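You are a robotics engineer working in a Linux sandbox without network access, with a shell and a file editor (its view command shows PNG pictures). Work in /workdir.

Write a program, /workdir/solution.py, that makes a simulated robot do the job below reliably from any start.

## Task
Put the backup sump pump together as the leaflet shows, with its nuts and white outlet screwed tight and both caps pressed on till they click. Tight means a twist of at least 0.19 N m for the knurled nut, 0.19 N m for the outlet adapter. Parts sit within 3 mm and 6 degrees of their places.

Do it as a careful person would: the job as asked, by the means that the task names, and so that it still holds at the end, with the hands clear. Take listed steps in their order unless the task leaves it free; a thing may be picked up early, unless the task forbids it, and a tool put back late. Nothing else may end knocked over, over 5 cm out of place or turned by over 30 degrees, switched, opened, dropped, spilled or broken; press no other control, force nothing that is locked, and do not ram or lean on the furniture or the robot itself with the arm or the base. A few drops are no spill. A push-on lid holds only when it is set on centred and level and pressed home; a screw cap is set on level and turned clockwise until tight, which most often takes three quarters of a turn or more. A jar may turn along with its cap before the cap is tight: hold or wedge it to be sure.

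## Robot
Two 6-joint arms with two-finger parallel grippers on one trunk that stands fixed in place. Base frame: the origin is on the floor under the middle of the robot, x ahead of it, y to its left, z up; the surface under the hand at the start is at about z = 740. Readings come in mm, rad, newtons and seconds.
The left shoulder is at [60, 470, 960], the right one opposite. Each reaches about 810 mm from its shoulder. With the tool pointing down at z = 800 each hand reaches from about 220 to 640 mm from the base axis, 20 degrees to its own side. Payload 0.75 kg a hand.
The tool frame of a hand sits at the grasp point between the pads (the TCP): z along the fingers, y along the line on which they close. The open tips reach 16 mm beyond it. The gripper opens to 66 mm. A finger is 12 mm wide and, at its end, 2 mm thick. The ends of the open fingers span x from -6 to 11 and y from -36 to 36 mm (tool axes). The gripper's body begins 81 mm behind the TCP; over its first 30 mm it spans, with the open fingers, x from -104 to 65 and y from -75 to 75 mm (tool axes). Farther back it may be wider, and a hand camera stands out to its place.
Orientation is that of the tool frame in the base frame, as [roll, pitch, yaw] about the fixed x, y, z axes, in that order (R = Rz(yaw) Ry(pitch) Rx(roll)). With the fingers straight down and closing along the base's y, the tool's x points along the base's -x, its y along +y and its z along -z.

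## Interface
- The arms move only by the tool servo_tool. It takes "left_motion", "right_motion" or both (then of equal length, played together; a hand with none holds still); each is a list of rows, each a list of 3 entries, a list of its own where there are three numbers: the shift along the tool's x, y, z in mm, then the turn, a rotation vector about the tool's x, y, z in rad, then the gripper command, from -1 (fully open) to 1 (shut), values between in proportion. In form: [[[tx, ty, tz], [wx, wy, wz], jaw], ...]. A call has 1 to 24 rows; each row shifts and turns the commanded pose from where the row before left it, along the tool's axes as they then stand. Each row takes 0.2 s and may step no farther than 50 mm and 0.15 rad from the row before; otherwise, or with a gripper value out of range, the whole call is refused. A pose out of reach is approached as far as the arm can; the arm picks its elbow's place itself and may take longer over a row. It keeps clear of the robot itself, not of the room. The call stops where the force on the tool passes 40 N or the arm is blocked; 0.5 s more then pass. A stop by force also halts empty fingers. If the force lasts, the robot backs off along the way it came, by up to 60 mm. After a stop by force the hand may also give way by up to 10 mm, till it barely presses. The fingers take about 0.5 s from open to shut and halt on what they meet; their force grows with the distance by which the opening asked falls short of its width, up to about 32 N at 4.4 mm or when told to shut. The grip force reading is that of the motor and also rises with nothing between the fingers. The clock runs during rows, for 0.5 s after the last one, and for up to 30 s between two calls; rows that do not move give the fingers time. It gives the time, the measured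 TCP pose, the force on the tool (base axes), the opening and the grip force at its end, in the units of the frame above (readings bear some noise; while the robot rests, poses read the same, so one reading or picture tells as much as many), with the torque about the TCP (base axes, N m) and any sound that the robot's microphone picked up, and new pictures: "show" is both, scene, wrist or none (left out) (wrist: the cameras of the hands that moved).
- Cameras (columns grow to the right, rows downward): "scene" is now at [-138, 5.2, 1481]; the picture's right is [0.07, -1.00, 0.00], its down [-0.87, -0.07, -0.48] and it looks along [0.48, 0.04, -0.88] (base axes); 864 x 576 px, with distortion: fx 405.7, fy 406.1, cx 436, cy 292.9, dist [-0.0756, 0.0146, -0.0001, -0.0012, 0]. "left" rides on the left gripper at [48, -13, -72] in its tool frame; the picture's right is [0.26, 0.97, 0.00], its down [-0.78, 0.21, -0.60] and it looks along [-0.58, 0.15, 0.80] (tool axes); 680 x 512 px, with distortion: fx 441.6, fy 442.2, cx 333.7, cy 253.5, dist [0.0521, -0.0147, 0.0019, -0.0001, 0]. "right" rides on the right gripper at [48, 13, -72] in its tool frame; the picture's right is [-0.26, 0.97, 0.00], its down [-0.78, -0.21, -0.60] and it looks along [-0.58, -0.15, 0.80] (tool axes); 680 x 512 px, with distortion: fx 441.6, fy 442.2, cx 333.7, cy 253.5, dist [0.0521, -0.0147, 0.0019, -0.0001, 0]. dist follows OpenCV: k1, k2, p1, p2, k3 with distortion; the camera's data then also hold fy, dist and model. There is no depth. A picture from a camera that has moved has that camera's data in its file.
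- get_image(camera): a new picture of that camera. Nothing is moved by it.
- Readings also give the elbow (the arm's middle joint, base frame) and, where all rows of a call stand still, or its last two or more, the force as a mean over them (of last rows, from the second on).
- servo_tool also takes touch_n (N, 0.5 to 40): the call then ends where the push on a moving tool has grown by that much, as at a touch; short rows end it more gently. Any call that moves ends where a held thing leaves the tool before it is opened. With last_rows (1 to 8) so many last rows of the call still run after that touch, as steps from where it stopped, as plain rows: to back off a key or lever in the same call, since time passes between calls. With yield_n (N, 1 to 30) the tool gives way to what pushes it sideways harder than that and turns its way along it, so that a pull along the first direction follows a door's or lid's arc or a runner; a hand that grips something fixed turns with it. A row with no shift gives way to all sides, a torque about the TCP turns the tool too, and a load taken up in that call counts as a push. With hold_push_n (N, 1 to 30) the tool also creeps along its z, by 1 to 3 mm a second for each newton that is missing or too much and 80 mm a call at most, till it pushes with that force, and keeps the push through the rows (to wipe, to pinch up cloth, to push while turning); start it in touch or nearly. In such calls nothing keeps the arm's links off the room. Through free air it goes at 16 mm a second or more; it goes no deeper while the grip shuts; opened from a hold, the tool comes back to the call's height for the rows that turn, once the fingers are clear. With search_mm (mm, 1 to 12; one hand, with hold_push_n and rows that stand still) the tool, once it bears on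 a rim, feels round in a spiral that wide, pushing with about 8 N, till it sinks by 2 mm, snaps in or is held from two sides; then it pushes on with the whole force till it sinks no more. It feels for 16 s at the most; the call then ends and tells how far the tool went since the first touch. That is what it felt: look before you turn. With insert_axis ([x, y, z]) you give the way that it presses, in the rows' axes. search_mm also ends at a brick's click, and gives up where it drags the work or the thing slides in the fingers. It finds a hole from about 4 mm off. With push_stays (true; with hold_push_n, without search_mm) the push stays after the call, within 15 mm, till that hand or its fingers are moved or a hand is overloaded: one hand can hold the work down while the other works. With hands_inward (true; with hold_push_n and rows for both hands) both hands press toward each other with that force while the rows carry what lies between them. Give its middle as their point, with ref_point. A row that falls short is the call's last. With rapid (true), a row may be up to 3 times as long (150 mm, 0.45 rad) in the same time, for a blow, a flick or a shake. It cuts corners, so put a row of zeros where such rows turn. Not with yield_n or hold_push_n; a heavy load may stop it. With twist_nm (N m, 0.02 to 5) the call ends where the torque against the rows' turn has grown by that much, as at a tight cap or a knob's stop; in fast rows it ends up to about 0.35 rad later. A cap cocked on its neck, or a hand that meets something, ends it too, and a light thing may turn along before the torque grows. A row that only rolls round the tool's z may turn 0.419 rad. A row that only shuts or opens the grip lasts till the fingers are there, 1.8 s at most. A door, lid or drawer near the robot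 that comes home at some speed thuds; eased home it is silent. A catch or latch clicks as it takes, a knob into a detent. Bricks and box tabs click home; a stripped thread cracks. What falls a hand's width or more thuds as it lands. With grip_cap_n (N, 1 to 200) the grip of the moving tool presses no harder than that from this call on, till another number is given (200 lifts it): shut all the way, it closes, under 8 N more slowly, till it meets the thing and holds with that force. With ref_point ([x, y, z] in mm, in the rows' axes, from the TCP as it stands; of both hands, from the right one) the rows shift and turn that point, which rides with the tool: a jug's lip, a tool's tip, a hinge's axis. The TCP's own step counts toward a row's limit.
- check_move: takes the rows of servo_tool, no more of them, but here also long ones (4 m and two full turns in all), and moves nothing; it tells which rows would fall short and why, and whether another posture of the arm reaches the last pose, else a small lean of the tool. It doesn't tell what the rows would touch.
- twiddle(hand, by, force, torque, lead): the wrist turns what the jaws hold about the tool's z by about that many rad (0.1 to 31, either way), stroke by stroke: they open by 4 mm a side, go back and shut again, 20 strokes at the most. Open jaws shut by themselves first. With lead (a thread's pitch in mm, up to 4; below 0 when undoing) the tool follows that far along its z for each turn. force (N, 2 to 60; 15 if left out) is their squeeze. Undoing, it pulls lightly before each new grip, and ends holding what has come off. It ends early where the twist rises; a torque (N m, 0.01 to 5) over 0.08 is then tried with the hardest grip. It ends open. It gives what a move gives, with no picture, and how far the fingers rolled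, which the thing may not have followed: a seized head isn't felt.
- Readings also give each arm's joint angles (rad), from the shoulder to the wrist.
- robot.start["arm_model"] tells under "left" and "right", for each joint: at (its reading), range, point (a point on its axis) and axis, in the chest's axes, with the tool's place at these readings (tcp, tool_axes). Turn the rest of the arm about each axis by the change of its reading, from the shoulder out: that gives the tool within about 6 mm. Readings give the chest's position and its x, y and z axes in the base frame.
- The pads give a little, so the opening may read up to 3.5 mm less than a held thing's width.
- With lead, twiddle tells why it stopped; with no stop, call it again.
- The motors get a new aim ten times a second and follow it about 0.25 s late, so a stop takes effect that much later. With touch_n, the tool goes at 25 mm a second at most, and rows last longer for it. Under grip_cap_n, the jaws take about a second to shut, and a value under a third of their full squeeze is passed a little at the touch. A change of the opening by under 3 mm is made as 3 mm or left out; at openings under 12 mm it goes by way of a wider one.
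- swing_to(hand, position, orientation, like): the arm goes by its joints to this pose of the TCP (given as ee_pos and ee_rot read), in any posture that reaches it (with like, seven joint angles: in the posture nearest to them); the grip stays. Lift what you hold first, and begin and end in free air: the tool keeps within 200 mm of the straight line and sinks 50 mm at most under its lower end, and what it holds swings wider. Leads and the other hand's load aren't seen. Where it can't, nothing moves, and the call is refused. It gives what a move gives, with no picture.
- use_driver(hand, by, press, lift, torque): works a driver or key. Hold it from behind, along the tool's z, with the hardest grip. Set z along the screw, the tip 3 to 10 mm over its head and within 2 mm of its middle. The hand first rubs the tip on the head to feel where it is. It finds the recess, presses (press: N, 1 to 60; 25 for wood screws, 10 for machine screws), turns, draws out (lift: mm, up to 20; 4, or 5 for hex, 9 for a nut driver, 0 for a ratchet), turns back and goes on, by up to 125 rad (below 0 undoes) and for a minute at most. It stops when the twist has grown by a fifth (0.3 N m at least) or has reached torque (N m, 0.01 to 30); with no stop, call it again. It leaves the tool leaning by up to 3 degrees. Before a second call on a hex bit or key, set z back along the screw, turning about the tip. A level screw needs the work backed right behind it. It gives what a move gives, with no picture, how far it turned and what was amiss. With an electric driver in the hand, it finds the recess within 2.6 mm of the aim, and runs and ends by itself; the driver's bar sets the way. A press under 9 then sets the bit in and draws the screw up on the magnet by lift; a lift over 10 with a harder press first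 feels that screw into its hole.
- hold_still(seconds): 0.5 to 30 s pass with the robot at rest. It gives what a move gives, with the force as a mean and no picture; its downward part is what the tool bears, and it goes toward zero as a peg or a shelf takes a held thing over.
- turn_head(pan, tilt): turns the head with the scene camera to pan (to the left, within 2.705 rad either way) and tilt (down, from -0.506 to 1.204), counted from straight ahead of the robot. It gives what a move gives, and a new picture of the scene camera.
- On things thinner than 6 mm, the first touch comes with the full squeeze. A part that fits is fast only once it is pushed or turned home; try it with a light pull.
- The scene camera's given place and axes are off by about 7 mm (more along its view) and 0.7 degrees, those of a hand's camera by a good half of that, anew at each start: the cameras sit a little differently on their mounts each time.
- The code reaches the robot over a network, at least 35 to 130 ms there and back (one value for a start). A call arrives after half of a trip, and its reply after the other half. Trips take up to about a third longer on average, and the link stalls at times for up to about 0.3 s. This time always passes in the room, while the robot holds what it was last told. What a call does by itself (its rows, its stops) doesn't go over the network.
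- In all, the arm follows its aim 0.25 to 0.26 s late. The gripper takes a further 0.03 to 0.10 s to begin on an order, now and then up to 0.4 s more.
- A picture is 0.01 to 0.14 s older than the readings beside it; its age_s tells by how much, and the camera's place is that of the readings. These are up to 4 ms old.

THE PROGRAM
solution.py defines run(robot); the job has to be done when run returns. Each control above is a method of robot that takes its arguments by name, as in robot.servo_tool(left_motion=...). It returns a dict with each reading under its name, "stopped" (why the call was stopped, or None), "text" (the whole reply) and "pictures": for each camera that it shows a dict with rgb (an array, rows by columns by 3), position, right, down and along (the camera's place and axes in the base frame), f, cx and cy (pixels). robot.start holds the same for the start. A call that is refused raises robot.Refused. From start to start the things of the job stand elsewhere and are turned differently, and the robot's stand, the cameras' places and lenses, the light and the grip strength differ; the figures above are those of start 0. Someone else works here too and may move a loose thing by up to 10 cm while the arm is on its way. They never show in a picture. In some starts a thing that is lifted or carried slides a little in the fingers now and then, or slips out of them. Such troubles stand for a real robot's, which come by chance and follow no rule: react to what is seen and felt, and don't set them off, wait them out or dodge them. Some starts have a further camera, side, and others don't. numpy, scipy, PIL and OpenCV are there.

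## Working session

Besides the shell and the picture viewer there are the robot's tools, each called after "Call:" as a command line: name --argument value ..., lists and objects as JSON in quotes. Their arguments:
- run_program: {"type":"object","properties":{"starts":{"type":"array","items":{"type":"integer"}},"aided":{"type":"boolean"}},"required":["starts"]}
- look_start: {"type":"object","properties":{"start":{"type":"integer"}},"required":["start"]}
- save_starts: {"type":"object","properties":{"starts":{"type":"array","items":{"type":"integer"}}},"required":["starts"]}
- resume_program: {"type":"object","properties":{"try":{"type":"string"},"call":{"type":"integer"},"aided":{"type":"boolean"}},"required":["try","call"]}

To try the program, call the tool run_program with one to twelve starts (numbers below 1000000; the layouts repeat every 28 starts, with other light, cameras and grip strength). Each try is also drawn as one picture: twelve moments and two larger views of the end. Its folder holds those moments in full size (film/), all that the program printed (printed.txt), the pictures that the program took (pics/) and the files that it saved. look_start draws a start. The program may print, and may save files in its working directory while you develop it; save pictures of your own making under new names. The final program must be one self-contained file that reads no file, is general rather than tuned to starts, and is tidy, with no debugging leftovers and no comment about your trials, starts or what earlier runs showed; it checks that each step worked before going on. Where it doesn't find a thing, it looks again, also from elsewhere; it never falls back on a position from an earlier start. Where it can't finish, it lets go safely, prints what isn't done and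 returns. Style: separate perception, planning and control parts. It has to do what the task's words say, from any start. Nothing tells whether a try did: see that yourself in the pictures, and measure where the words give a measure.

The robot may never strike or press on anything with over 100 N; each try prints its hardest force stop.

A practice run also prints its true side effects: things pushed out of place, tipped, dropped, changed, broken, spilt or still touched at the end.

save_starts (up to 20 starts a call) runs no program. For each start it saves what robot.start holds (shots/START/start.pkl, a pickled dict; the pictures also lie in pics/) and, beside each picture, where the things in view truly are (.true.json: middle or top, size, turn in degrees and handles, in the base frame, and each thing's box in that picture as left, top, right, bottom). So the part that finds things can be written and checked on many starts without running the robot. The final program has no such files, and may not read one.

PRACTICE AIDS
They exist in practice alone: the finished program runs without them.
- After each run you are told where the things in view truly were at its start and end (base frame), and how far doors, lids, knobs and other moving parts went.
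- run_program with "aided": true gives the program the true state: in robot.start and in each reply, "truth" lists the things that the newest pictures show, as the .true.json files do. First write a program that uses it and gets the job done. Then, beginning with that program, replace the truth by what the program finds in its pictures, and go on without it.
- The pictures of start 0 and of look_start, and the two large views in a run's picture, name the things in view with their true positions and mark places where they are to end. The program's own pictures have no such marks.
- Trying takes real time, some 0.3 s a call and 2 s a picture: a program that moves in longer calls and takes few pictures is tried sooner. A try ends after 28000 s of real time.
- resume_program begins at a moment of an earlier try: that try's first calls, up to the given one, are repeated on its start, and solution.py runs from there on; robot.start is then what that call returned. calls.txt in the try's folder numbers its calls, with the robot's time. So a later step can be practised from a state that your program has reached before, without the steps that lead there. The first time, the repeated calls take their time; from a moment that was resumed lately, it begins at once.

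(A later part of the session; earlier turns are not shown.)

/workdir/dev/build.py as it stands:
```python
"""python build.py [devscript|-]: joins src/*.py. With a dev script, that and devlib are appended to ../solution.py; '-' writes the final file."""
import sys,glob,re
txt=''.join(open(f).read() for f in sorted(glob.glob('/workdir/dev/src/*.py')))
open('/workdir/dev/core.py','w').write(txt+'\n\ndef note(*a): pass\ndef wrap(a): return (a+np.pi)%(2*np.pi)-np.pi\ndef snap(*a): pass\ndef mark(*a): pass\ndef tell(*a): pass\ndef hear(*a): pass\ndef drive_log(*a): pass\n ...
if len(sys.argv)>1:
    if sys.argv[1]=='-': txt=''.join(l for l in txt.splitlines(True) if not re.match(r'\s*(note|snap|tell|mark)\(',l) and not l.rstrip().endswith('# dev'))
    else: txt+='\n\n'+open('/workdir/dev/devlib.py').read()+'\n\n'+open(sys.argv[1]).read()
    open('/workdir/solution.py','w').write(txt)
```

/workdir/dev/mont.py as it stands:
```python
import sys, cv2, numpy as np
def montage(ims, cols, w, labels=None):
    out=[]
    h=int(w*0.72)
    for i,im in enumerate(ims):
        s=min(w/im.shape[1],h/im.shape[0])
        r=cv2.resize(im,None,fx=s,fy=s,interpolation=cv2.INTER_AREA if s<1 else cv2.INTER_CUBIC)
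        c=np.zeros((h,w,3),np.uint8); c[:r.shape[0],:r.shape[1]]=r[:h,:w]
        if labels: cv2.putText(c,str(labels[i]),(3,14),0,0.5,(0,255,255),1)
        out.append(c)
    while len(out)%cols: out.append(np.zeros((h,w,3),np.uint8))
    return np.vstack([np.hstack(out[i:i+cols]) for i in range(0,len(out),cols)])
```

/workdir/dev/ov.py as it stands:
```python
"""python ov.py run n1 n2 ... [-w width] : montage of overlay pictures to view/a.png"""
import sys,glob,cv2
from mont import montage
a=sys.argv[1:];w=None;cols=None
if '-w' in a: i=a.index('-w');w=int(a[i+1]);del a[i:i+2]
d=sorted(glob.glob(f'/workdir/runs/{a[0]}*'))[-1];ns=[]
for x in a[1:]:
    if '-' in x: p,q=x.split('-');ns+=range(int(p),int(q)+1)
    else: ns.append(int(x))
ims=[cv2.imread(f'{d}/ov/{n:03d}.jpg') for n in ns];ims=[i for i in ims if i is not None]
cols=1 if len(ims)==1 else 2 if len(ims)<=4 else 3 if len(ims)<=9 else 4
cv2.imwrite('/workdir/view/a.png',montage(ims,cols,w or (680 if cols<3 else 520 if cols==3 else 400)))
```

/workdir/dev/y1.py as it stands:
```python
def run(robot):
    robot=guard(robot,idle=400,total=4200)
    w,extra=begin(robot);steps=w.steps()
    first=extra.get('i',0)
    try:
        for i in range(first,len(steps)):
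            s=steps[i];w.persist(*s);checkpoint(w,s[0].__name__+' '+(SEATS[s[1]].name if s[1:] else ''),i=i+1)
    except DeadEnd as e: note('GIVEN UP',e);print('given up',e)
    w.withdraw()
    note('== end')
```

View /workdir/view/a.png

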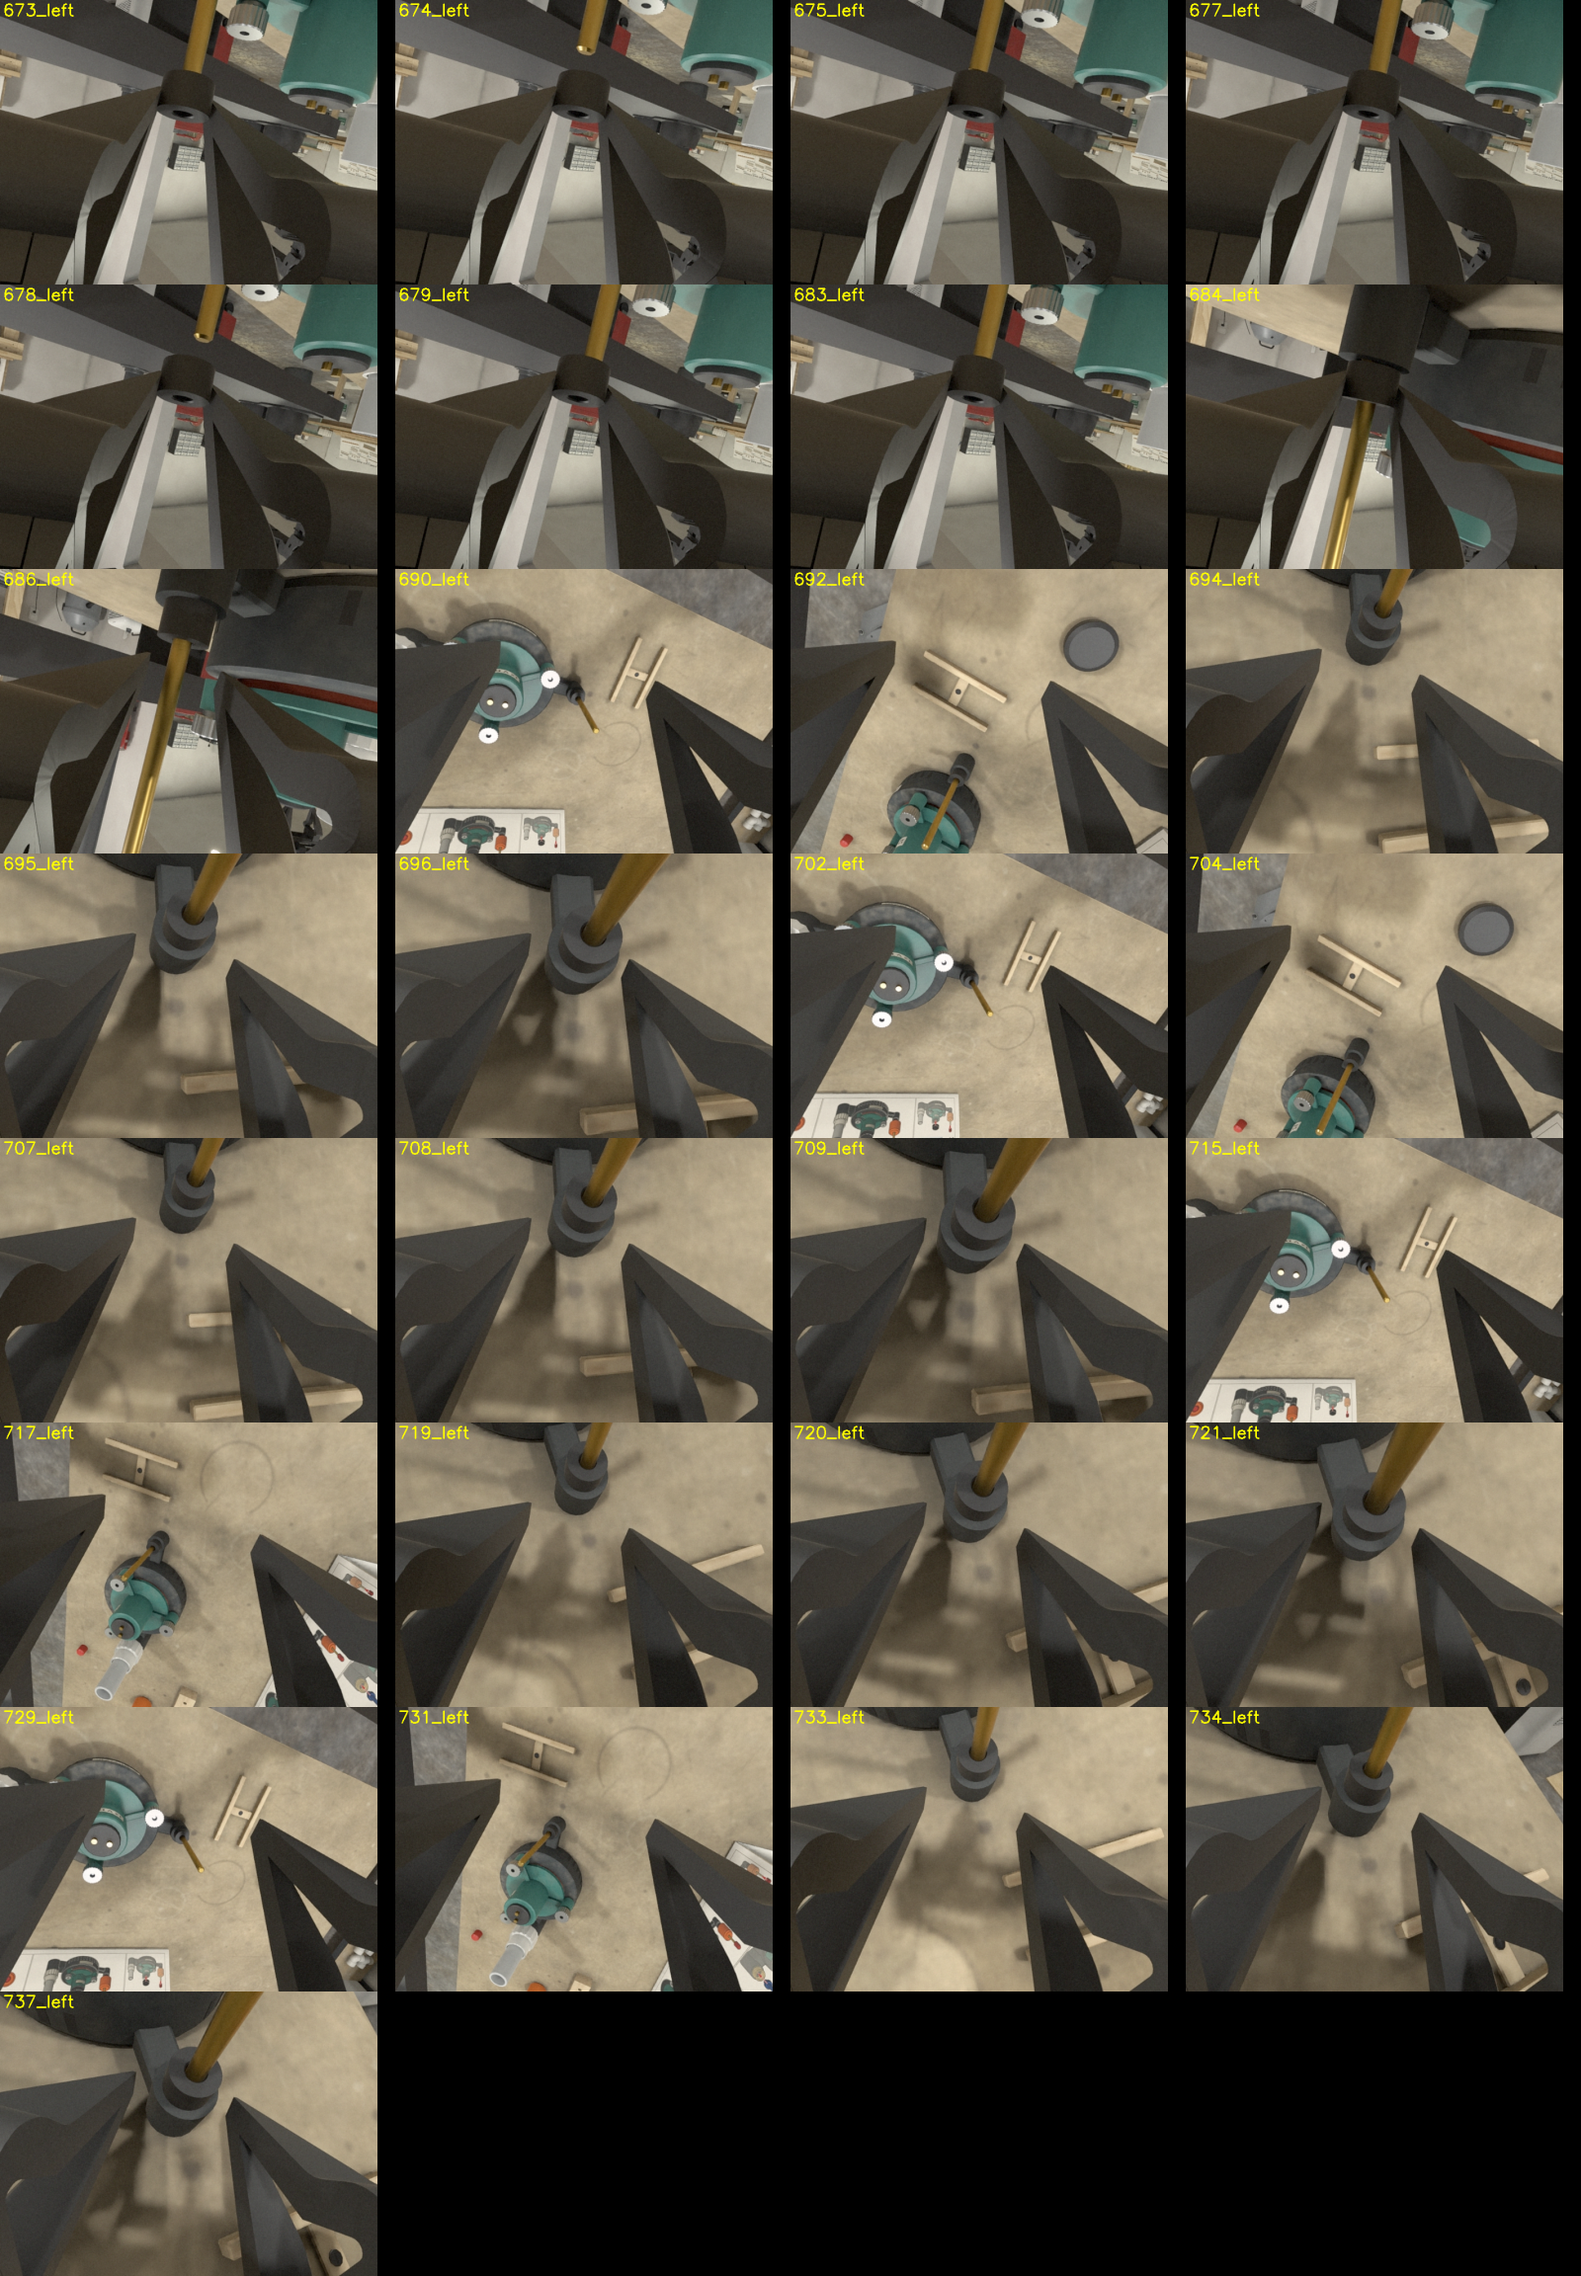

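```bash
cd /workdir/dev; python build.py y1.py
```

```text
(no output)
```

Call:
run_program --starts '[1011,1016]' --aided true

```text
start 1011: the program ran to its end; ended at 2058 s after 771 calls; force stops 1, the hardest at 44 N; side effects: none; picture: runs/054_start1011/film.png
truly, at the start (base frame, mm): pump housing middle [414.0, 80.0, 782.0], turned -94.0 degrees; impeller shaft middle [540.0, -95.0, 782.0], turned -90.0 degrees; impeller middle [380.0, 580.0, 766.0], turned 141.0 degrees; seal ring middle [328.0, 386.0, 755.0], turned -86.0 degrees; pump motor middle [487.0, 347.0, 776.0], turned 168.0 degrees; check poppet middle [587.0, -158.0, 759.0], turned -55.0 degrees; riser pipe middle [303.0, -105.0, 780.0], turned 96.0 degrees; float rod middle [540.0, -215.0, 811.0], turned -90.0 degrees; float bumper middle [344.0, -283.0, 747.0], turned 70.0 degrees; float middle [643.0, -269.0, 765.0], turned 157.0 degrees; knurled nut middle [291.0, 170.0, 748.0], turned -72.0 degrees; knurled nut middle [449.0, -135.0, 748.0], turned -175.0 degrees; knurled nut middle [532.0, 209.0, 748.0], turned -112.0 degrees; terminal cap middle [603.0, 490.0, 750.0], turned -108.0 degrees; outlet adapter middle [347.0, -176.0, 763.0], turned -57.0 degrees; float stop middle [238.0, 66.0, 749.0], turned 77.0 degrees
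truly, at the end (base frame, mm): pump housing middle [414.0, 81.0, 782.0], turned -94.0 degrees; impeller shaft middle [414.0, 87.0, 784.0], turned -95.0 degrees; impeller middle [414.0, 87.0, 790.0], turned 68.0 degrees; seal ring middle [413.0, 87.0, 789.0], turned -64.0 degrees; pump motor middle [425.0, 86.0, 828.0], turned -94.0 degrees; check poppet middle [406.0, -30.0, 795.0], turned -29.0 degrees; riser pipe middle [406.0, -31.0, 855.0], turned 32.0 degrees; float rod middle [436.0, 202.0, 814.0], turned 23.0 degrees; float bumper middle [633.0, 373.0, 751.0], turned 59.0 degrees; float middle [203.0, 338.0, 764.0], turned -36.0 degrees; knurled nut middle [386.0, 144.0, 820.0], turned -80.0 degrees; knurled nut middle [378.0, 33.0, 820.0], turned 150.0 degrees; knurled nut middle [478.0, 82.0, 820.0], turned -66.0 degrees; terminal cap middle [603.0, 490.0, 750.0], turned -108.0 degrees; outlet adapter middle [406.0, -31.0, 814.0], turned -25.0 degrees; float stop middle [238.0, 66.0, 749.0], turned 77.0 degrees
The nut withstands 0.38 N m.
The nut withstands 0.33 N m.
The nut withstands 0.34 N m.
The nut withstands 0.30 N m.
The nut withstands 0.30 N m.
The nut withstands 0.32 N m.
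The adapter withstands 0.39 N m.
Setback: the rod is not on its seat.
Setback: the bumper is not seen where it should be.
Setback: the bumper is not on its seat.
Setback: the float is not seen where it should be.
Setback: the float is not seen where it should be.
Setback: the float is not seen where it should be.
Setback: the float is not seen where it should be.
Setback: no way is found to bring the float to its place.
Setback: no way is found to bring the float to its place.
Setback: no way is found to bring the float to its place.
given up no way is found to bring the float to its place

start 1016: the program ran to its end; ended at 1774 s after 766 calls; force stops 0; side effects: none; picture: runs/054_start1016/film.png
truly, at the start (base frame, mm): pump housing middle [505.0, 114.0, 782.0], turned -90.0 degrees; impeller shaft middle [590.0, -95.0, 782.0], turned -90.0 degrees; impeller middle [397.0, 604.0, 766.0], turned 81.0 degrees; seal ring middle [335.0, 368.0, 752.0], turned -90.0 degrees; pump motor middle [554.0, 352.0, 776.0], turned -23.0 degrees; check poppet middle [392.0, -34.0, 759.0], turned 149.0 degrees; riser pipe middle [582.0, -341.0, 780.0], turned 24.0 degrees; float rod middle [590.0, -215.0, 811.0], turned -90.0 degrees; float bumper middle [613.0, 25.0, 747.0], turned -88.0 degrees; float middle [493.0, -195.0, 765.0], turned -21.0 degrees; knurled nut middle [390.0, 180.0, 748.0], turned 50.0 degrees; knurled nut middle [659.0, 133.0, 748.0], turned -166.0 degrees; knurled nut middle [408.0, -274.0, 748.0], turned 45.0 degrees; terminal cap middle [475.0, 511.0, 750.0], turned 79.0 degrees; outlet adapter middle [477.0, -80.0, 763.0], turned 114.0 degrees; float stop middle [305.0, -85.0, 749.0], turned 0.0 degrees
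truly, at the end (base frame, mm): pump housing middle [457.0, 149.0, 782.0], turned -89.0 degrees; impeller shaft middle [457.0, 154.0, 784.0], turned -10.0 degrees; impeller middle [457.0, 154.0, 790.0], turned -61.0 degrees; seal ring middle [457.0, 156.0, 789.0], turned -40.0 degrees; pump motor middle [466.0, 155.0, 828.0], turned -89.0 degrees; check poppet middle [458.0, 36.0, 795.0], turned 167.0 degrees; riser pipe middle [458.0, 36.0, 855.0], turned 125.0 degrees; float rod middle [455.0, 270.0, 815.0], turned 101.0 degrees; float bumper middle [370.0, 218.0, 747.0], turned 88.0 degrees; float middle [454.0, 271.0, 795.0], turned 40.0 degrees; knurled nut middle [521.0, 156.0, 820.0], turned 52.0 degrees; knurled nut middle [424.0, 209.0, 820.0], turned 99.0 degrees; knurled nut middle [425.0, 99.0, 820.0], turned -153.0 degrees; terminal cap middle [456.0, 155.0, 864.0], turned 2.0 degrees; outlet adapter middle [458.0, 37.0, 814.0], turned 9.0 degrees; float stop middle [455.0, 270.0, 882.0], turned 18.0 degrees
Setback: the shaft does not go in.
The nut withstands 0.42 N m.
The nut withstands 0.33 N m.
The nut withstands 0.36 N m.
The nut withstands 0.35 N m.
The nut withstands 0.42 N m.
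The nut withstands 0.34 N m.
The adapter withstands 0.37 N m.
Setback: the bumper is not seen where it should be.
Setback: the bumper is not seen where it should be.
```

```bash
cd /workdir/dev; cat lg; W=170 ./lg 054_start1011 | grep -v '? ' | awk '/===== rod/{p=1} p' | grep -vE "^ *[0-9.]+ {8}" | head -150
```

```text
#!/bin/bash
# lg [run] : log without the per-fit lines
d=$(ls -d /workdir/runs/${1:-}* | tail -1); grep -v -E '^ *[0-9.]* {7,}' $d/log.txt | cut -c1-${W:-230}
1099.5 [real 1270] ===== rod
1099.5 leg rod right hand 12.86 goal [ 0. inf] lean 45.0
1110.7     pic 175 right seen rod rack bumper | miss
1112.5     pic 176 right seen rod rack bumper | miss
1112.5   settle [-0.7  0.9 -1.2]
1116.3     pic 177 right seen rod rack | miss
1116.3   settle [-0.2  1.1 -0. ]
1117.5   shut rod 6.9 33.0
1119.3     pic 178 right seen rod rack | miss
1119.3   in hand [-0.4 -0.2 -0.3  0.   0.  -0.2]
1119.3   meeting 4.5 (array([372.2,  -4.1, 936.5]), 10.575908902121526, 10.000000000000014)
1126.3     pic 179 right seen rod housing nut motor | miss
1134.9     pic 180 left seen rod adapter nut riser housing motor | miss
1136.7   REGAINED rod
1136.7     pic 181 left seen adapter nut riser housing motor | miss
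1136.7   settle [-1.7  1.7  5.7]
1139.5   settle [-0.5  0.1  0.2]
1141.5     pic 182 left seen rod adapter nut riser housing motor | miss
1141.5   settle [-0.2  0.3  0.1]
1142.9   shut rod 6.9 33.3
1154.0     pic 183 left seen adapter rack nut housing riser rod motor | miss
1154.0   in hand [-1.7  0.1  0.4  0.5  0.2  0.2]
1159.0     pic 184 left seen rod housing nut motor | miss
1160.9     pic 185 left seen nut nut housing rod motor | miss
1160.9   at [ 0.6  0.3 35.4] tilt 0.11 [0. 0.]
1162.6     pic 186 left seen rod housing nut motor | miss
1162.6   at [ 0.5  0.3 26.1] tilt 0.09 [0. 0.]
1162.6   settle [ 0.2 -0.6  1.1]
1164.6     pic 187 left seen rod housing nut motor | miss
1164.6   lowered [ 0.7  0.4 12.6] tilt 0.08 [0.5, -0.1, 2.6]
1164.6    TRUE pump housing in housing [-0.  0.  0.] foot [740.0, 824.0] tilt 0 yaw -94.0
1164.6    TRUE float rod in housing [-115.3   -0.5   33.5] foot [774.0, 909.0] tilt 1 yaw -94.0
1166.4     pic 188 left seen rod housing nut motor | miss
1166.4   lowered [3.  4.2 9.3] tilt 0.09 [2.2, -1.1, 13.8]
1166.4    TRUE pump housing in housing [-0.  0.  0.] foot [740.0, 824.0] tilt 0 yaw -94.0
1166.4    TRUE float rod in housing [-112.5    3.7   30.5] foot [770.0, 905.0] tilt 1 yaw -92.0
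1168.0   press 4.0 F [0.0, -1.1, 9.6] tip [423.8 200.1 865.6] w 6.9 clicks 0
1169.3   press 8.0 F [-4.2, 1.4, 12.1] tip [422.6 201.3 865.1] w 6.9 clicks 0
1170.5   press 12.0 F [-1.3, 0.8, 15.9] tip [421.6 202.  864.6] w 6.9 clicks 0
1171.7     pic 189 left seen rod housing nut motor | miss
1171.7   pressed 12 [2.4 4.6 8.7]
1173.3   press 4.0 F [0.1, -0.6, 8.6] tip [421.5 201.8 864.5] w 6.9 clicks 0
1174.5   press 8.0 F [3.3, -3.0, 13.4] tip [421.6 202.1 864.5] w 6.9 clicks 0
1175.7   press 12.0 F [-0.1, -0.3, 16.2] tip [420.2 203.2 864.2] w 6.9 clicks 0
1176.8   press 16.0 F [0.0, -0.4, 17.1] tip [417.3 205.2 860. ] w 6.9 clicks 0
1178.1   press 20.0 F [-0.7, -0.2, 16.7] tip [413.6 208.2 853.2] w 7.0 clicks 0
1179.3     pic 190 left seen rod housing nut motor | miss
1179.3   pressed 20 [ 0.7 -1.2 -3.4]
1182.3   REGAINED rod
1182.3     pic 191 left seen housing nut motor | miss
1182.3   rests [-4.1 -1.5  0. ] tilt 16.88
1182.3    TRUE pump housing in housing [-0.  0.  0.] foot [740.0, 824.0] tilt 0 yaw -94.0
1182.3 SETBACK the rod is not on its seat
1184.6 search [] left 79.2 [ 331.7  108.7 1041.8]
1190.2     pic 192 left seen adapter nut nut nut housing motor | miss rod1
1190.2 search [] left 28.42 [ 270.8  284.7 1025.5]
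1199.0 lost rod
1199.0     pic 193 left seen rod adapter rack nut nut float nut riser housing stop motor | miss
1205.4     pic 194 left seen rod | miss
1205.4   inspected rod (array([344.2, 239.3, 746. ]), 90.55699313747036, -19.436095014384396)
1205.4 [real 1398] ===== rod
1205.4 leg rod left bench 18.04 goal [ 0. inf] lean 85.0
1212.5   REGAINED rod
1212.5     pic 195 left seen housing | miss
1214.4     pic 196 left seen rod housing | miss
1214.4   settle [1.9 0.2 0.3]
1216.0     pic 197 left seen rod housing | miss
1216.0   settle [ 1.1 -0.7  0.2]
1217.2   shut rod 4.1 32.8
1219.0   REGAINED rod
1219.0     pic 198 left seen housing | miss
1219.0   in hand [ 1.4  2.3 -3.7  0.   0.1 -3.2]
1226.7   REGAINED rod
1226.7     pic 199 left seen housing | miss
1230.9     pic 200 left seen rod housing | miss
1230.9 leg rod right hand 11.24 goal [ 0. inf] lean 85.0
1253.8     pic 201 right seen rod housing | miss
1255.6     pic 202 right seen rod housing | miss
1255.6   settle [-0.7 -0.4 -0.1]
1257.3   REGAINED rod
1257.3     pic 203 right seen | miss
1257.3   settle [ 1.  20.9  2.5]
1258.6   settle [-0.6  4.   2.3]
1259.3   settle [-0.7  2.6  2.3]
1261.1   shut rod 6.9 32.6
1262.8     pic 204 right seen rod housing | miss
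1262.8   in hand [ 1.1 -0.1  0.6 -0.1  2.4 -0. ]
1262.8   meeting 2.46 (array([381.2, -19.7, 919.2]), 28.16735013110304, 0.0)
1272.6     pic 205 right seen adapter nut housing rod motor | miss
1278.5   REGAINED rod
1278.5     pic 206 left seen adapter bumper housing riser rack | miss
1280.4   REGAINED rod
1280.4     pic 207 left seen adapter bumper float housing riser rack | miss
1280.4   settle [-2.4  4.1 11.8]
1283.0   settle [ 0.   0.4 -0.9]
1285.0     pic 208 left seen adapter rack bumper float housing riser rod | miss
1285.0   settle [-0.5  1.2  0.1]
1286.3   shut rod 7.3 33.2
1297.4     pic 209 left seen adapter rack bumper float housing riser rod | miss
1297.4   in hand [-1.9 -0.7  1.6 -0.8  1.6 -0.7]
1303.2     pic 210 left seen rod housing nut motor | miss
1305.2     pic 211 left seen rod housing nut motor | miss
1305.2   at [ 1.8  0.7 35.8] tilt 0.36 [0. 0.]
1306.9     pic 212 left seen rod housing nut motor | miss
1306.9   at [ 0.7 -0.8 26.2] tilt 0.22 [0. 0.]
1306.9   settle [-0.8 -0.6  1.2]
1308.1   settle [-0.9 -0.7  0.1]
1308.9   settle [-0.   0.2 -1. ]
1310.3     pic 213 left seen rod housing nut motor | miss
1310.3   lowered [-1.2 -1.8 11.6] tilt 1.1 [0.2, 0.2, 1.4]
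1310.3    TRUE pump housing in housing [-0.  0.  0.] foot [740.0, 824.0] tilt 0 yaw -94.0
1310.3    TRUE float rod in housing [-116.3   -0.5   33.5] foot [773.0, 909.0] tilt 177 yaw 45.0
1312.2     pic 214 left seen rod housing nut motor | miss
1312.2   lowered [ 0.7  0.6 -2.9] tilt 0.15 [1.5, -1.7, 3.1]
1312.2    TRUE pump housing in housing [-0.  0.  0.] foot [740.0, 824.0] tilt 0 yaw -94.0
1312.2    TRUE float rod in housing [-115.3    0.5   19.5] foot [759.0, 895.0] tilt 178 yaw 45.0
1315.0     pic 215 left seen rod housing nut motor | miss
1315.0   rests [ 0.1  0.1 -0.1] tilt 1.03
1315.0    TRUE pump housing in housing [-0.  0.  0.] foot [740.0, 824.0] tilt 0 yaw -94.0
1315.0    TRUE float rod in housing [-113.2   12.7    6.5] foot [747.0, 882.0] tilt 166 yaw 44.0
1316.5 [real 1509] CHECKPOINT fit rod call 546 1316.5_2001_-3695
1316.5 [real 1509] ===== bumper
1316.5 leg bumper right bench 10.05 goal [1.8 inf] lean 0.0
1330.6     pic 216 right seen rack | miss bumper1
1330.6 SETBACK the bumper is not seen where it should be
1332.8 search [] left 76.93 [366.8 -88.9 904.2]
1347.9 lost bumper
1347.9     pic 217 left seen bumper | miss
1365.8     pic 218 right seen bumper | miss
1365.8   inspected bumper (array([ 391.1, -306.2,  747. ]), 0.012405194017898023, 150.68879598725056)
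1365.8 search [] left 26.68 [255.8 -62.6 937.5]
1383.0     pic 219 left seen adapter rack housing bumper | miss
1383.0 [real 1552] ===== bumper
1383.0 leg bumper right bench 9.86 goal [1.8 inf] lean 0.0
1400.5     pic 220 right seen float rack bumper | miss
1402.2     pic 221 right seen rack bumper | miss
1402.2   settle [-1.4 -1.5 -0.6]
1403.8     pic 222 right seen bumper | miss
1403.8   settle [-0.1 -0.8 -0.2]
1404.9   shut bumper 20.4 32.5
1406.7     pic 223 right seen rack float bumper | miss
1406.7   in hand [-0.2  0.  -0.2  0.1 -0.3 -0.2]
1415.1     pic 224 right seen housing motor stop bumper | miss
1420.0     pic 225 right seen housing motor stop bumper | miss
1420.0 leg bumper left goal 3.7 goal [1.8 inf] lean 15.0
1442.5     pic 226 left seen bumper | miss housing1
1444.4     pic 227 left seen bumper | miss housing1
1444.4   settle [ 1.4 -0.8  1.9]
1446.0     pic 228 left seen housing bumper | miss
1446.0   settle [ 0.5 -0.6  1.4]
```

```bash
cd /workdir/dev; python ov.py 054_start1011 180-191 -w 520; W=170; grep -v '? ' ../runs/054_start1011/log.txt | awk '$1>=1134 && $1<=1167' | cut -c1-150 | grep -E " rod q|housing q|pic"
```

```text
1134.9         housing q1.00 c0.92 s3 n36 sh0.50
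1134.9         rod q0.76 c0.61 s0 n19 sh0.08
1134.9     pic 180 left seen rod adapter nut riser housing motor | miss
1136.7         housing q1.00 c0.92 s2 n39 sh0.51
1136.7         rod q0.42 c0.77 s0 n24 sh0.07
1136.7         rod q0.53 c0.80 s1 n28 sh0.08
1136.7         rod q0.53 c0.80 s1 n28 sh0.08
1136.7         rod q0.77 c0.68 s0 n25 sh0.11
1136.7     pic 181 left seen adapter nut riser housing motor | miss
1141.5         housing q0.98 c0.90 s0 n52 sh0.52
1141.5         rod q0.64 c0.68 s2 n61 sh0.12
1141.5     pic 182 left seen rod adapter nut riser housing motor | miss
1154.0         rod q0.77 c0.70 s1 n158 sh0.80
1154.0         housing q0.99 c0.90 s1 n58 sh0.56
1154.0     pic 183 left seen adapter rack nut housing riser rod motor | miss
1159.0         housing q1.00 c0.91 s1 n98 sh0.62
1159.0         rod q0.84 c0.72 s1 n167 sh0.78
1159.0     pic 184 left seen rod housing nut motor | miss
1160.9         housing q0.92 c0.87 s1 n120 sh0.72
1160.9         rod q0.78 c0.73 s0 n165 sh0.80
1160.9     pic 185 left seen nut nut housing rod motor | miss
1162.6         housing q0.96 c0.92 s1 n133 sh0.74
1162.6         rod q0.83 c0.71 s0 n166 sh0.79
1162.6     pic 186 left seen rod housing nut motor | miss
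1164.6         housing q0.90 c0.92 s1 n129 sh0.73
1164.6         rod q0.88 c0.73 s0 n159 sh0.80
1164.6     pic 187 left seen rod housing nut motor | miss
1166.4         housing q0.94 c0.91 s0 n126 sh0.71
1166.4         rod q0.81 c0.74 s7 n156 sh0.77
1166.4     pic 188 left seen rod housing nut motor | miss
```

View /workdir/view/a.png

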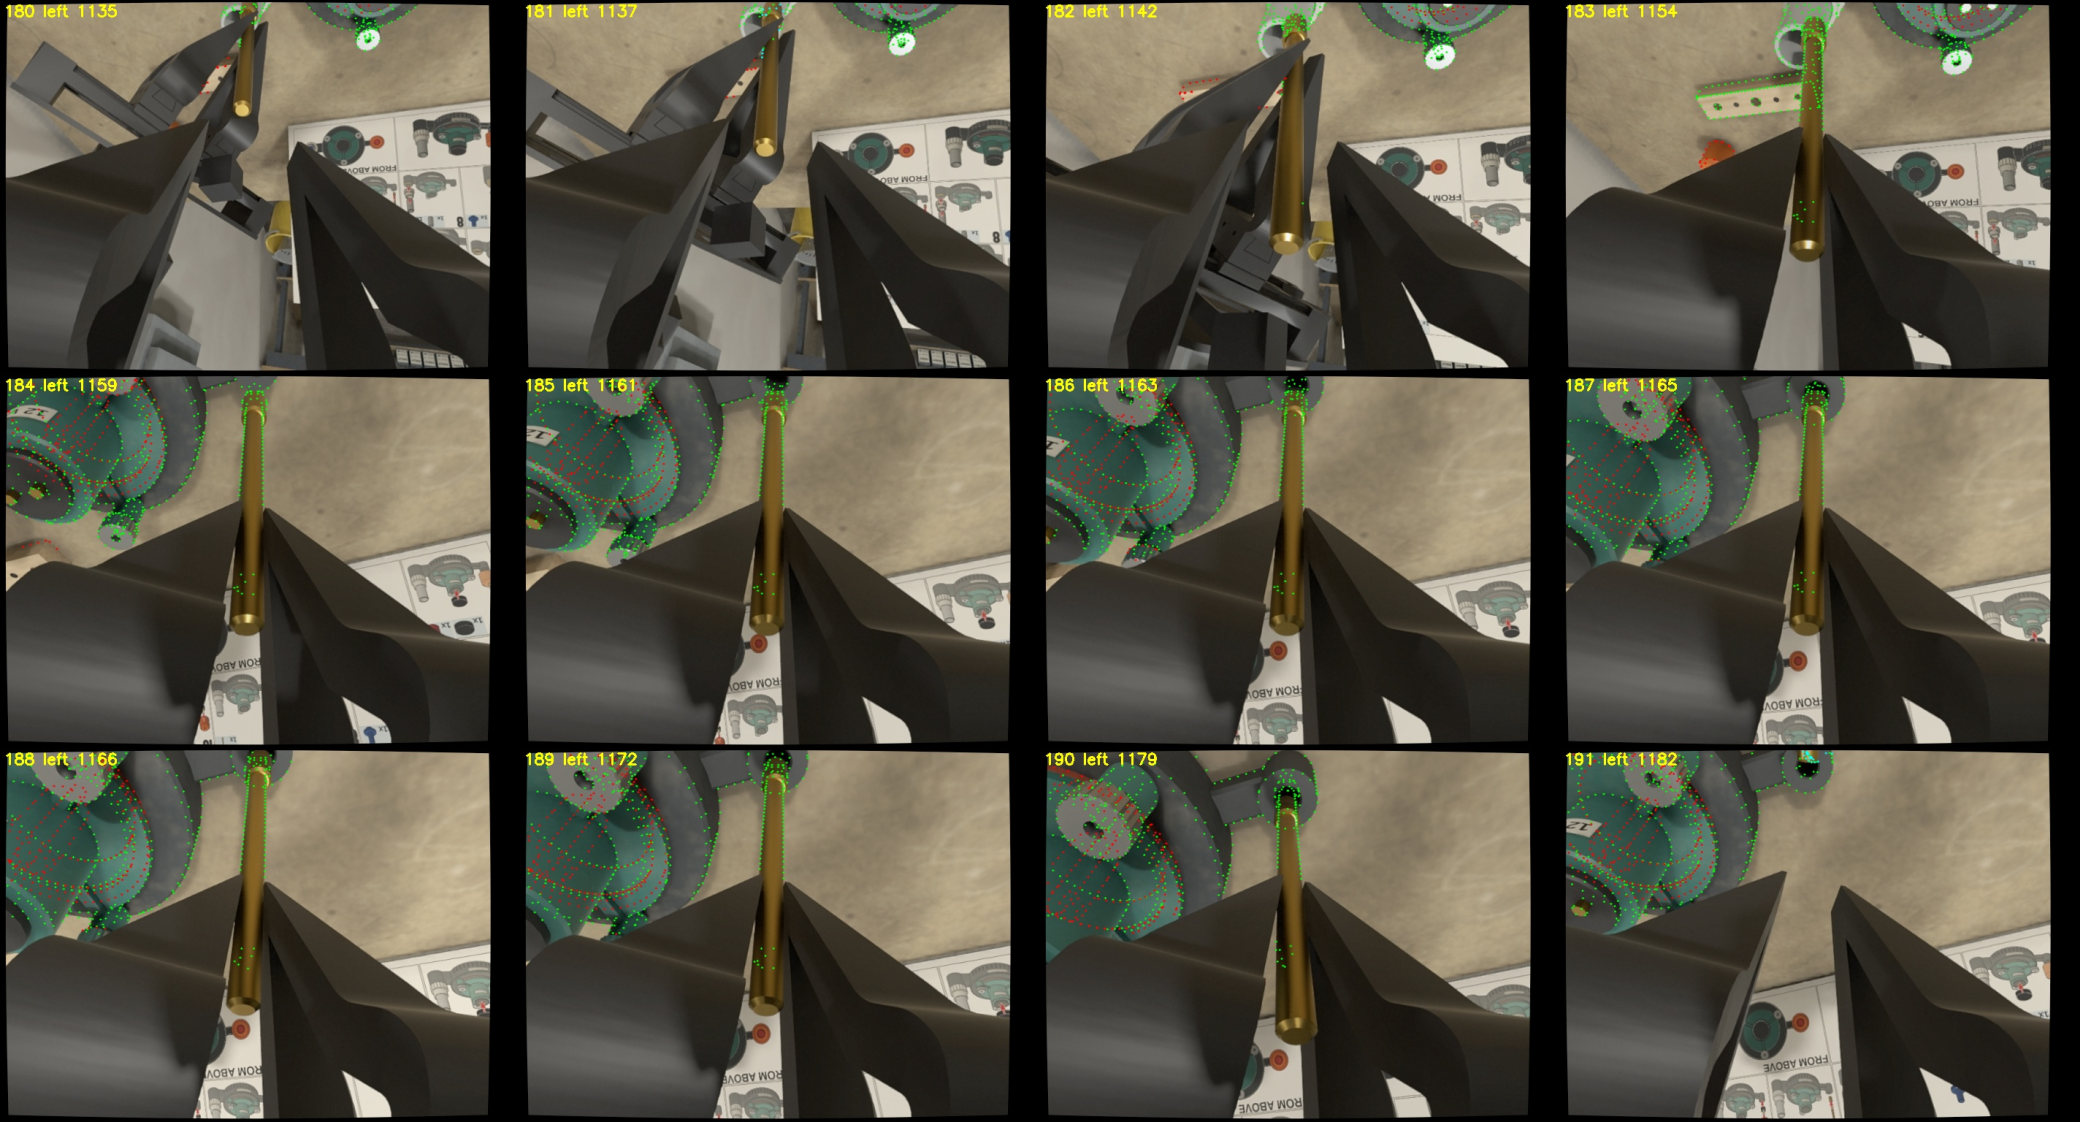

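```bash
cd /workdir/dev; W=150 ./lg 054_start1016 | grep -v '? ' | awk '/===== bumper/{p=1} /===== float/{p=0} p' | grep -v "TRUE pump housing" | head -120
```

```text
1442.3 [real 1685] ===== bumper
1442.3 leg bumper left goal 21.77 goal [1.7 inf] lean 41.0
1442.3 leg bumper left goal 21.77 goal [1.7 inf] lean 41.0
1442.3 leg bumper left goal 21.77 goal [1.7 inf] lean 41.0
1442.3 leg bumper left goal 21.77 goal [1.7 inf] lean 41.0
1451.1     pic 254 left seen rack bumper | miss
1452.8     pic 255 left seen rack bumper | miss
1452.8   settle [ 2.1 -1.4  4.2]
1453.8   settle [ 1.1 -2.   2.5]
1455.3     pic 256 left seen bumper | miss
1455.3   settle [-0.6 -0.5  0.8]
1456.5   shut bumper 20.4 32.9
1458.4     pic 257 left seen rack bumper | miss
1458.4   in hand [ 0.7 -0.   0.4 -0.1 -0.2  0.2]
1468.4   REGAINED bumper
1468.4     pic 258 left seen housing adapter riser motor | miss
1472.1   REGAINED bumper
1472.1     pic 259 left seen housing nut adapter motor | miss
1472.1   at [  1.4   0.9 125.4] tilt 6.26 [0. 0.]
1473.9   REGAINED bumper
1473.9     pic 260 left seen housing riser adapter motor | miss
1473.9   at [ -1.4  -0.6 118.6] tilt 0.83 [0. 0.]
1473.9   settle [1.3 0.8 2.6]
1477.4   settle [-0.1  0.6  0.4]
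1479.1     pic 261 left seen housing nut adapter motor | miss bumper1
1479.1 SETBACK the bumper is not seen where it should be
1484.0 search [] right 76.76 [345.9  66.9 951.3]
1502.0     pic 262 right seen adapter nut nut cap nut housing riser rod motor | miss bumper1
1502.0 search [] right 25.96 [328.7  31.1 937.5]
1506.7     pic 263 right seen adapter nut nut cap housing riser rod motor | miss bumper1
1506.7 [real 1764] ===== bumper
1527.4   REGAINED bumper
1527.4     pic 264 left seen housing nut stop motor | miss
1529.8   REGAINED bumper
1529.8     pic 265 left seen housing nut motor | miss
1529.8   at [ -0.8   0.2 124.1] tilt 2.98 [0. 0.]
1532.6   REGAINED bumper
1532.6     pic 266 left seen housing nut motor | miss
1532.6   at [  6.4   0.3 114. ] tilt 21.72 [0. 0.]
1532.6   settle [-6.3 -1.3 -2. ]
1535.9   settle [ 0.7 -1.3  0.4]
1536.8   settle [ 0.4 -0.9 -0.1]
1539.3     pic 267 left seen housing nut bumper motor | miss
1539.3   lowered [ -2.5   1.8 111.9] tilt 6.19 [1.8, -0.5, 14.8]
1539.3    TRUE float rod in housing [-115.     0.1    7.5] foot [748.0, 883.0] tilt 1 yaw 101.0
1539.3    TRUE float bumper in housing [-114.     3.1  143. ] foot [882.0, 899.0] tilt 5 yaw 160.0
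1541.0   REGAINED bumper
1541.0     pic 268 left seen housing nut motor | miss
1541.0   at [ -3.9  -3.4 121.1] tilt 4.14 [0. 0.]
1544.3   REGAINED bumper
1544.3     pic 269 left seen housing nut motor | miss
1544.3   at [ -5.4  -0.3 122. ] tilt 2.06 [0. 0.]
1544.3   settle [5.3 1.1 6. ]
1547.3   settle [-1.9  0.4  0.2]
1548.2   settle [-2.4  0.2 -0.8]
1550.7   REGAINED bumper
1550.7     pic 270 left seen housing nut motor | miss
1550.7   lowered [  0.8   1.3 109.5] tilt 1.6 [-6.1, 2.3, 13.3]
1550.7    TRUE float rod in housing [-115.     0.1    8. ] foot [748.0, 883.0] tilt 0 yaw 100.0
1550.7    TRUE float bumper in housing [-111.2   -8.   143. ] foot [883.0, 897.0] tilt 1 yaw 160.0
1557.7   REGAINED bumper
1557.7     pic 271 left seen rod housing | miss
1557.7   lowered [-8.2  0.1 -9.8] tilt 26.4 [-3.7, -1.2, 3.9]
1557.7    TRUE float rod in housing [-117.     2.1    8.5] foot [748.0, 883.0] tilt 2 yaw 100.0
1557.7    TRUE float bumper in housing [-107.2  -13.    38. ] foot [769.0, 802.0] tilt 49 yaw 145.0
1562.4     pic 272 left seen rod housing motor | miss bumper1
1562.4 SETBACK the bumper is not seen where it should be
1564.9 search [] left 78.34 [265.3 219.8 947.1]
1578.5     pic 273 left seen nut bumper housing rod motor | miss
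1578.5 search [] left 28.42 [343.1 449.  904.2]
1590.5     pic 274 left seen adapter ring nut nut float nut housing riser rod stop motor | miss bumper1
1590.5 [real 1887] ===== bumper
1592.4 [real 1888] CHECKPOINT fit bumper call 688 1592.4_4517_-3645
```

```bash
cd /workdir/dev; W=150 ./lg 054_start1016 | grep -v '? ' | awk '/===== shaft/{p=1} /===== impeller/{p=0} p' | grep -E "leg|meeting|in hand|lowered|TRUE imp|SETB|rests|shut" | head -60
```

```text
 173.1 leg shaft right goal 8.82 goal [0.  7.2] lean 48.0
 196.6   shut shaft 6.8 33.0
 198.5   in hand [ 0.7 -0.1  1.   0.1  1.1  0.3]
 213.5   lowered [-2.5  2.  16.6] tilt 0.33 [-3.1, -7.4, 3.9]
 213.5    TRUE impeller shaft in housing [-3.9  3.2 24. ] foot [764.0, 840.0] tilt 7 yaw -24.0
 221.6   lowered [-0.7  0.5 16.5] tilt 0.24 [1.9, 3.1, 5.7]
 221.6    TRUE impeller shaft in housing [-2.   1.1 24. ] foot [764.0, 840.0] tilt 7 yaw -23.0
 229.7   lowered [-0.1 -0.8 16.5] tilt 0.25 [-3.1, -6.9, 4.7]
 229.7    TRUE impeller shaft in housing [-1.   0.1 24. ] foot [764.0, 840.0] tilt 7 yaw -24.0
 237.6   lowered [-4.3 -0.5 16.7] tilt 0.61 [-1.2, -5.0, 7.5]
 237.6    TRUE impeller shaft in housing [-5.   0.2 24. ] foot [764.0, 840.0] tilt 8 yaw -24.0
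 245.3   lowered [-2.9  2.6 18.1] tilt 0.49 [-5.6, -11.7, 6.4]
 245.3    TRUE impeller shaft in housing [-3.9  3.2 24. ] foot [764.0, 840.0] tilt 8 yaw -24.0
 252.1   lowered [ 0.1 -1.8 18.2] tilt 0.52 [-4.8, -9.6, 7.7]
 252.1    TRUE impeller shaft in housing [-1.  -0.9 24. ] foot [763.0, 840.0] tilt 7 yaw -25.0
 257.9   lowered [-2.4 -0.7 17.1] tilt 0.76 [-3.2, -11.1, 7.7]
 257.9    TRUE impeller shaft in housing [-4.   0.2 24. ] foot [764.0, 840.0] tilt 6 yaw -24.0
 264.9   lowered [-0.2  2.  17.5] tilt 1.13 [-2.3, -5.7, 10.1]
 264.9    TRUE impeller shaft in housing [-1.9  3.1 24. ] foot [764.0, 840.0] tilt 6 yaw -24.0
 264.9 SETBACK the shaft does not go in
 316.0   lowered [-3.6  2.2 16.7] tilt 1.72 [-4.8, -7.3, 8.6]
 316.0    TRUE impeller shaft in housing [-5.9  3.2 24. ] foot [764.0, 840.0] tilt 8 yaw -10.0
 321.4   lowered [-4.   1.5 16.8] tilt 1.61 [-6.6, -7.7, 7.8]
 321.4    TRUE impeller shaft in housing [-6.9  3.2 24. ] foot [764.0, 840.0] tilt 6 yaw -10.0
 329.5   lowered [-0.5  0.5 17.1] tilt 1.74 [-6.0, -6.7, 11.2]
 329.5    TRUE impeller shaft in housing [-2.   2.1 24. ] foot [764.0, 840.0] tilt 2 yaw -10.0
 337.9   lowered [-5.1  0.6 17.3] tilt 1.33 [-5.5, -6.5, 6.4]
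 337.9    TRUE impeller shaft in housing [-8.   2.2 24. ] foot [764.0, 840.0] tilt 0 yaw -10.0
 344.4   lowered [-3.3  3.7 17.3] tilt 1.0 [-6.4, -5.9, 8.7]
 344.4    TRUE impeller shaft in housing [-5.9  5.2 24. ] foot [764.0, 840.0] tilt 0 yaw -10.0
 352.4   lowered [-3.1 -0.  17.3] tilt 1.6 [-7.0, -9.1, 7.2]
 352.4    TRUE impeller shaft in housing [-6.   1.2 24. ] foot [764.0, 840.0] tilt 1 yaw -10.0
 360.4   lowered [-3.6 -0.5 17.3] tilt 0.89 [-8.4, -9.2, 7.1]
 360.4    TRUE impeller shaft in housing [-6.   1.2 24. ] foot [764.0, 840.0] tilt 0 yaw -11.0
 365.6   lowered [-0.9  0.5 10.9] tilt 0.44 [-3.7, -4.0, 3.4]
 365.6    TRUE impeller shaft in housing [-2.   1.1 17. ] foot [757.0, 834.0] tilt 4 yaw -11.0
 367.5   lowered [-2.2  0.4  8.8] tilt 0.34 [-2.7, -6.3, 7.2]
 367.5    TRUE impeller shaft in housing [-3.   1.2 14. ] foot [754.0, 830.0] tilt 5 yaw -11.0
 376.1   rests [ 0.1 -0.   0.9] tilt 0.53
 376.1    TRUE impeller shaft in housing [0.  0.1 6. ] foot [746.0, 822.0] tilt 0 yaw -9.0
```

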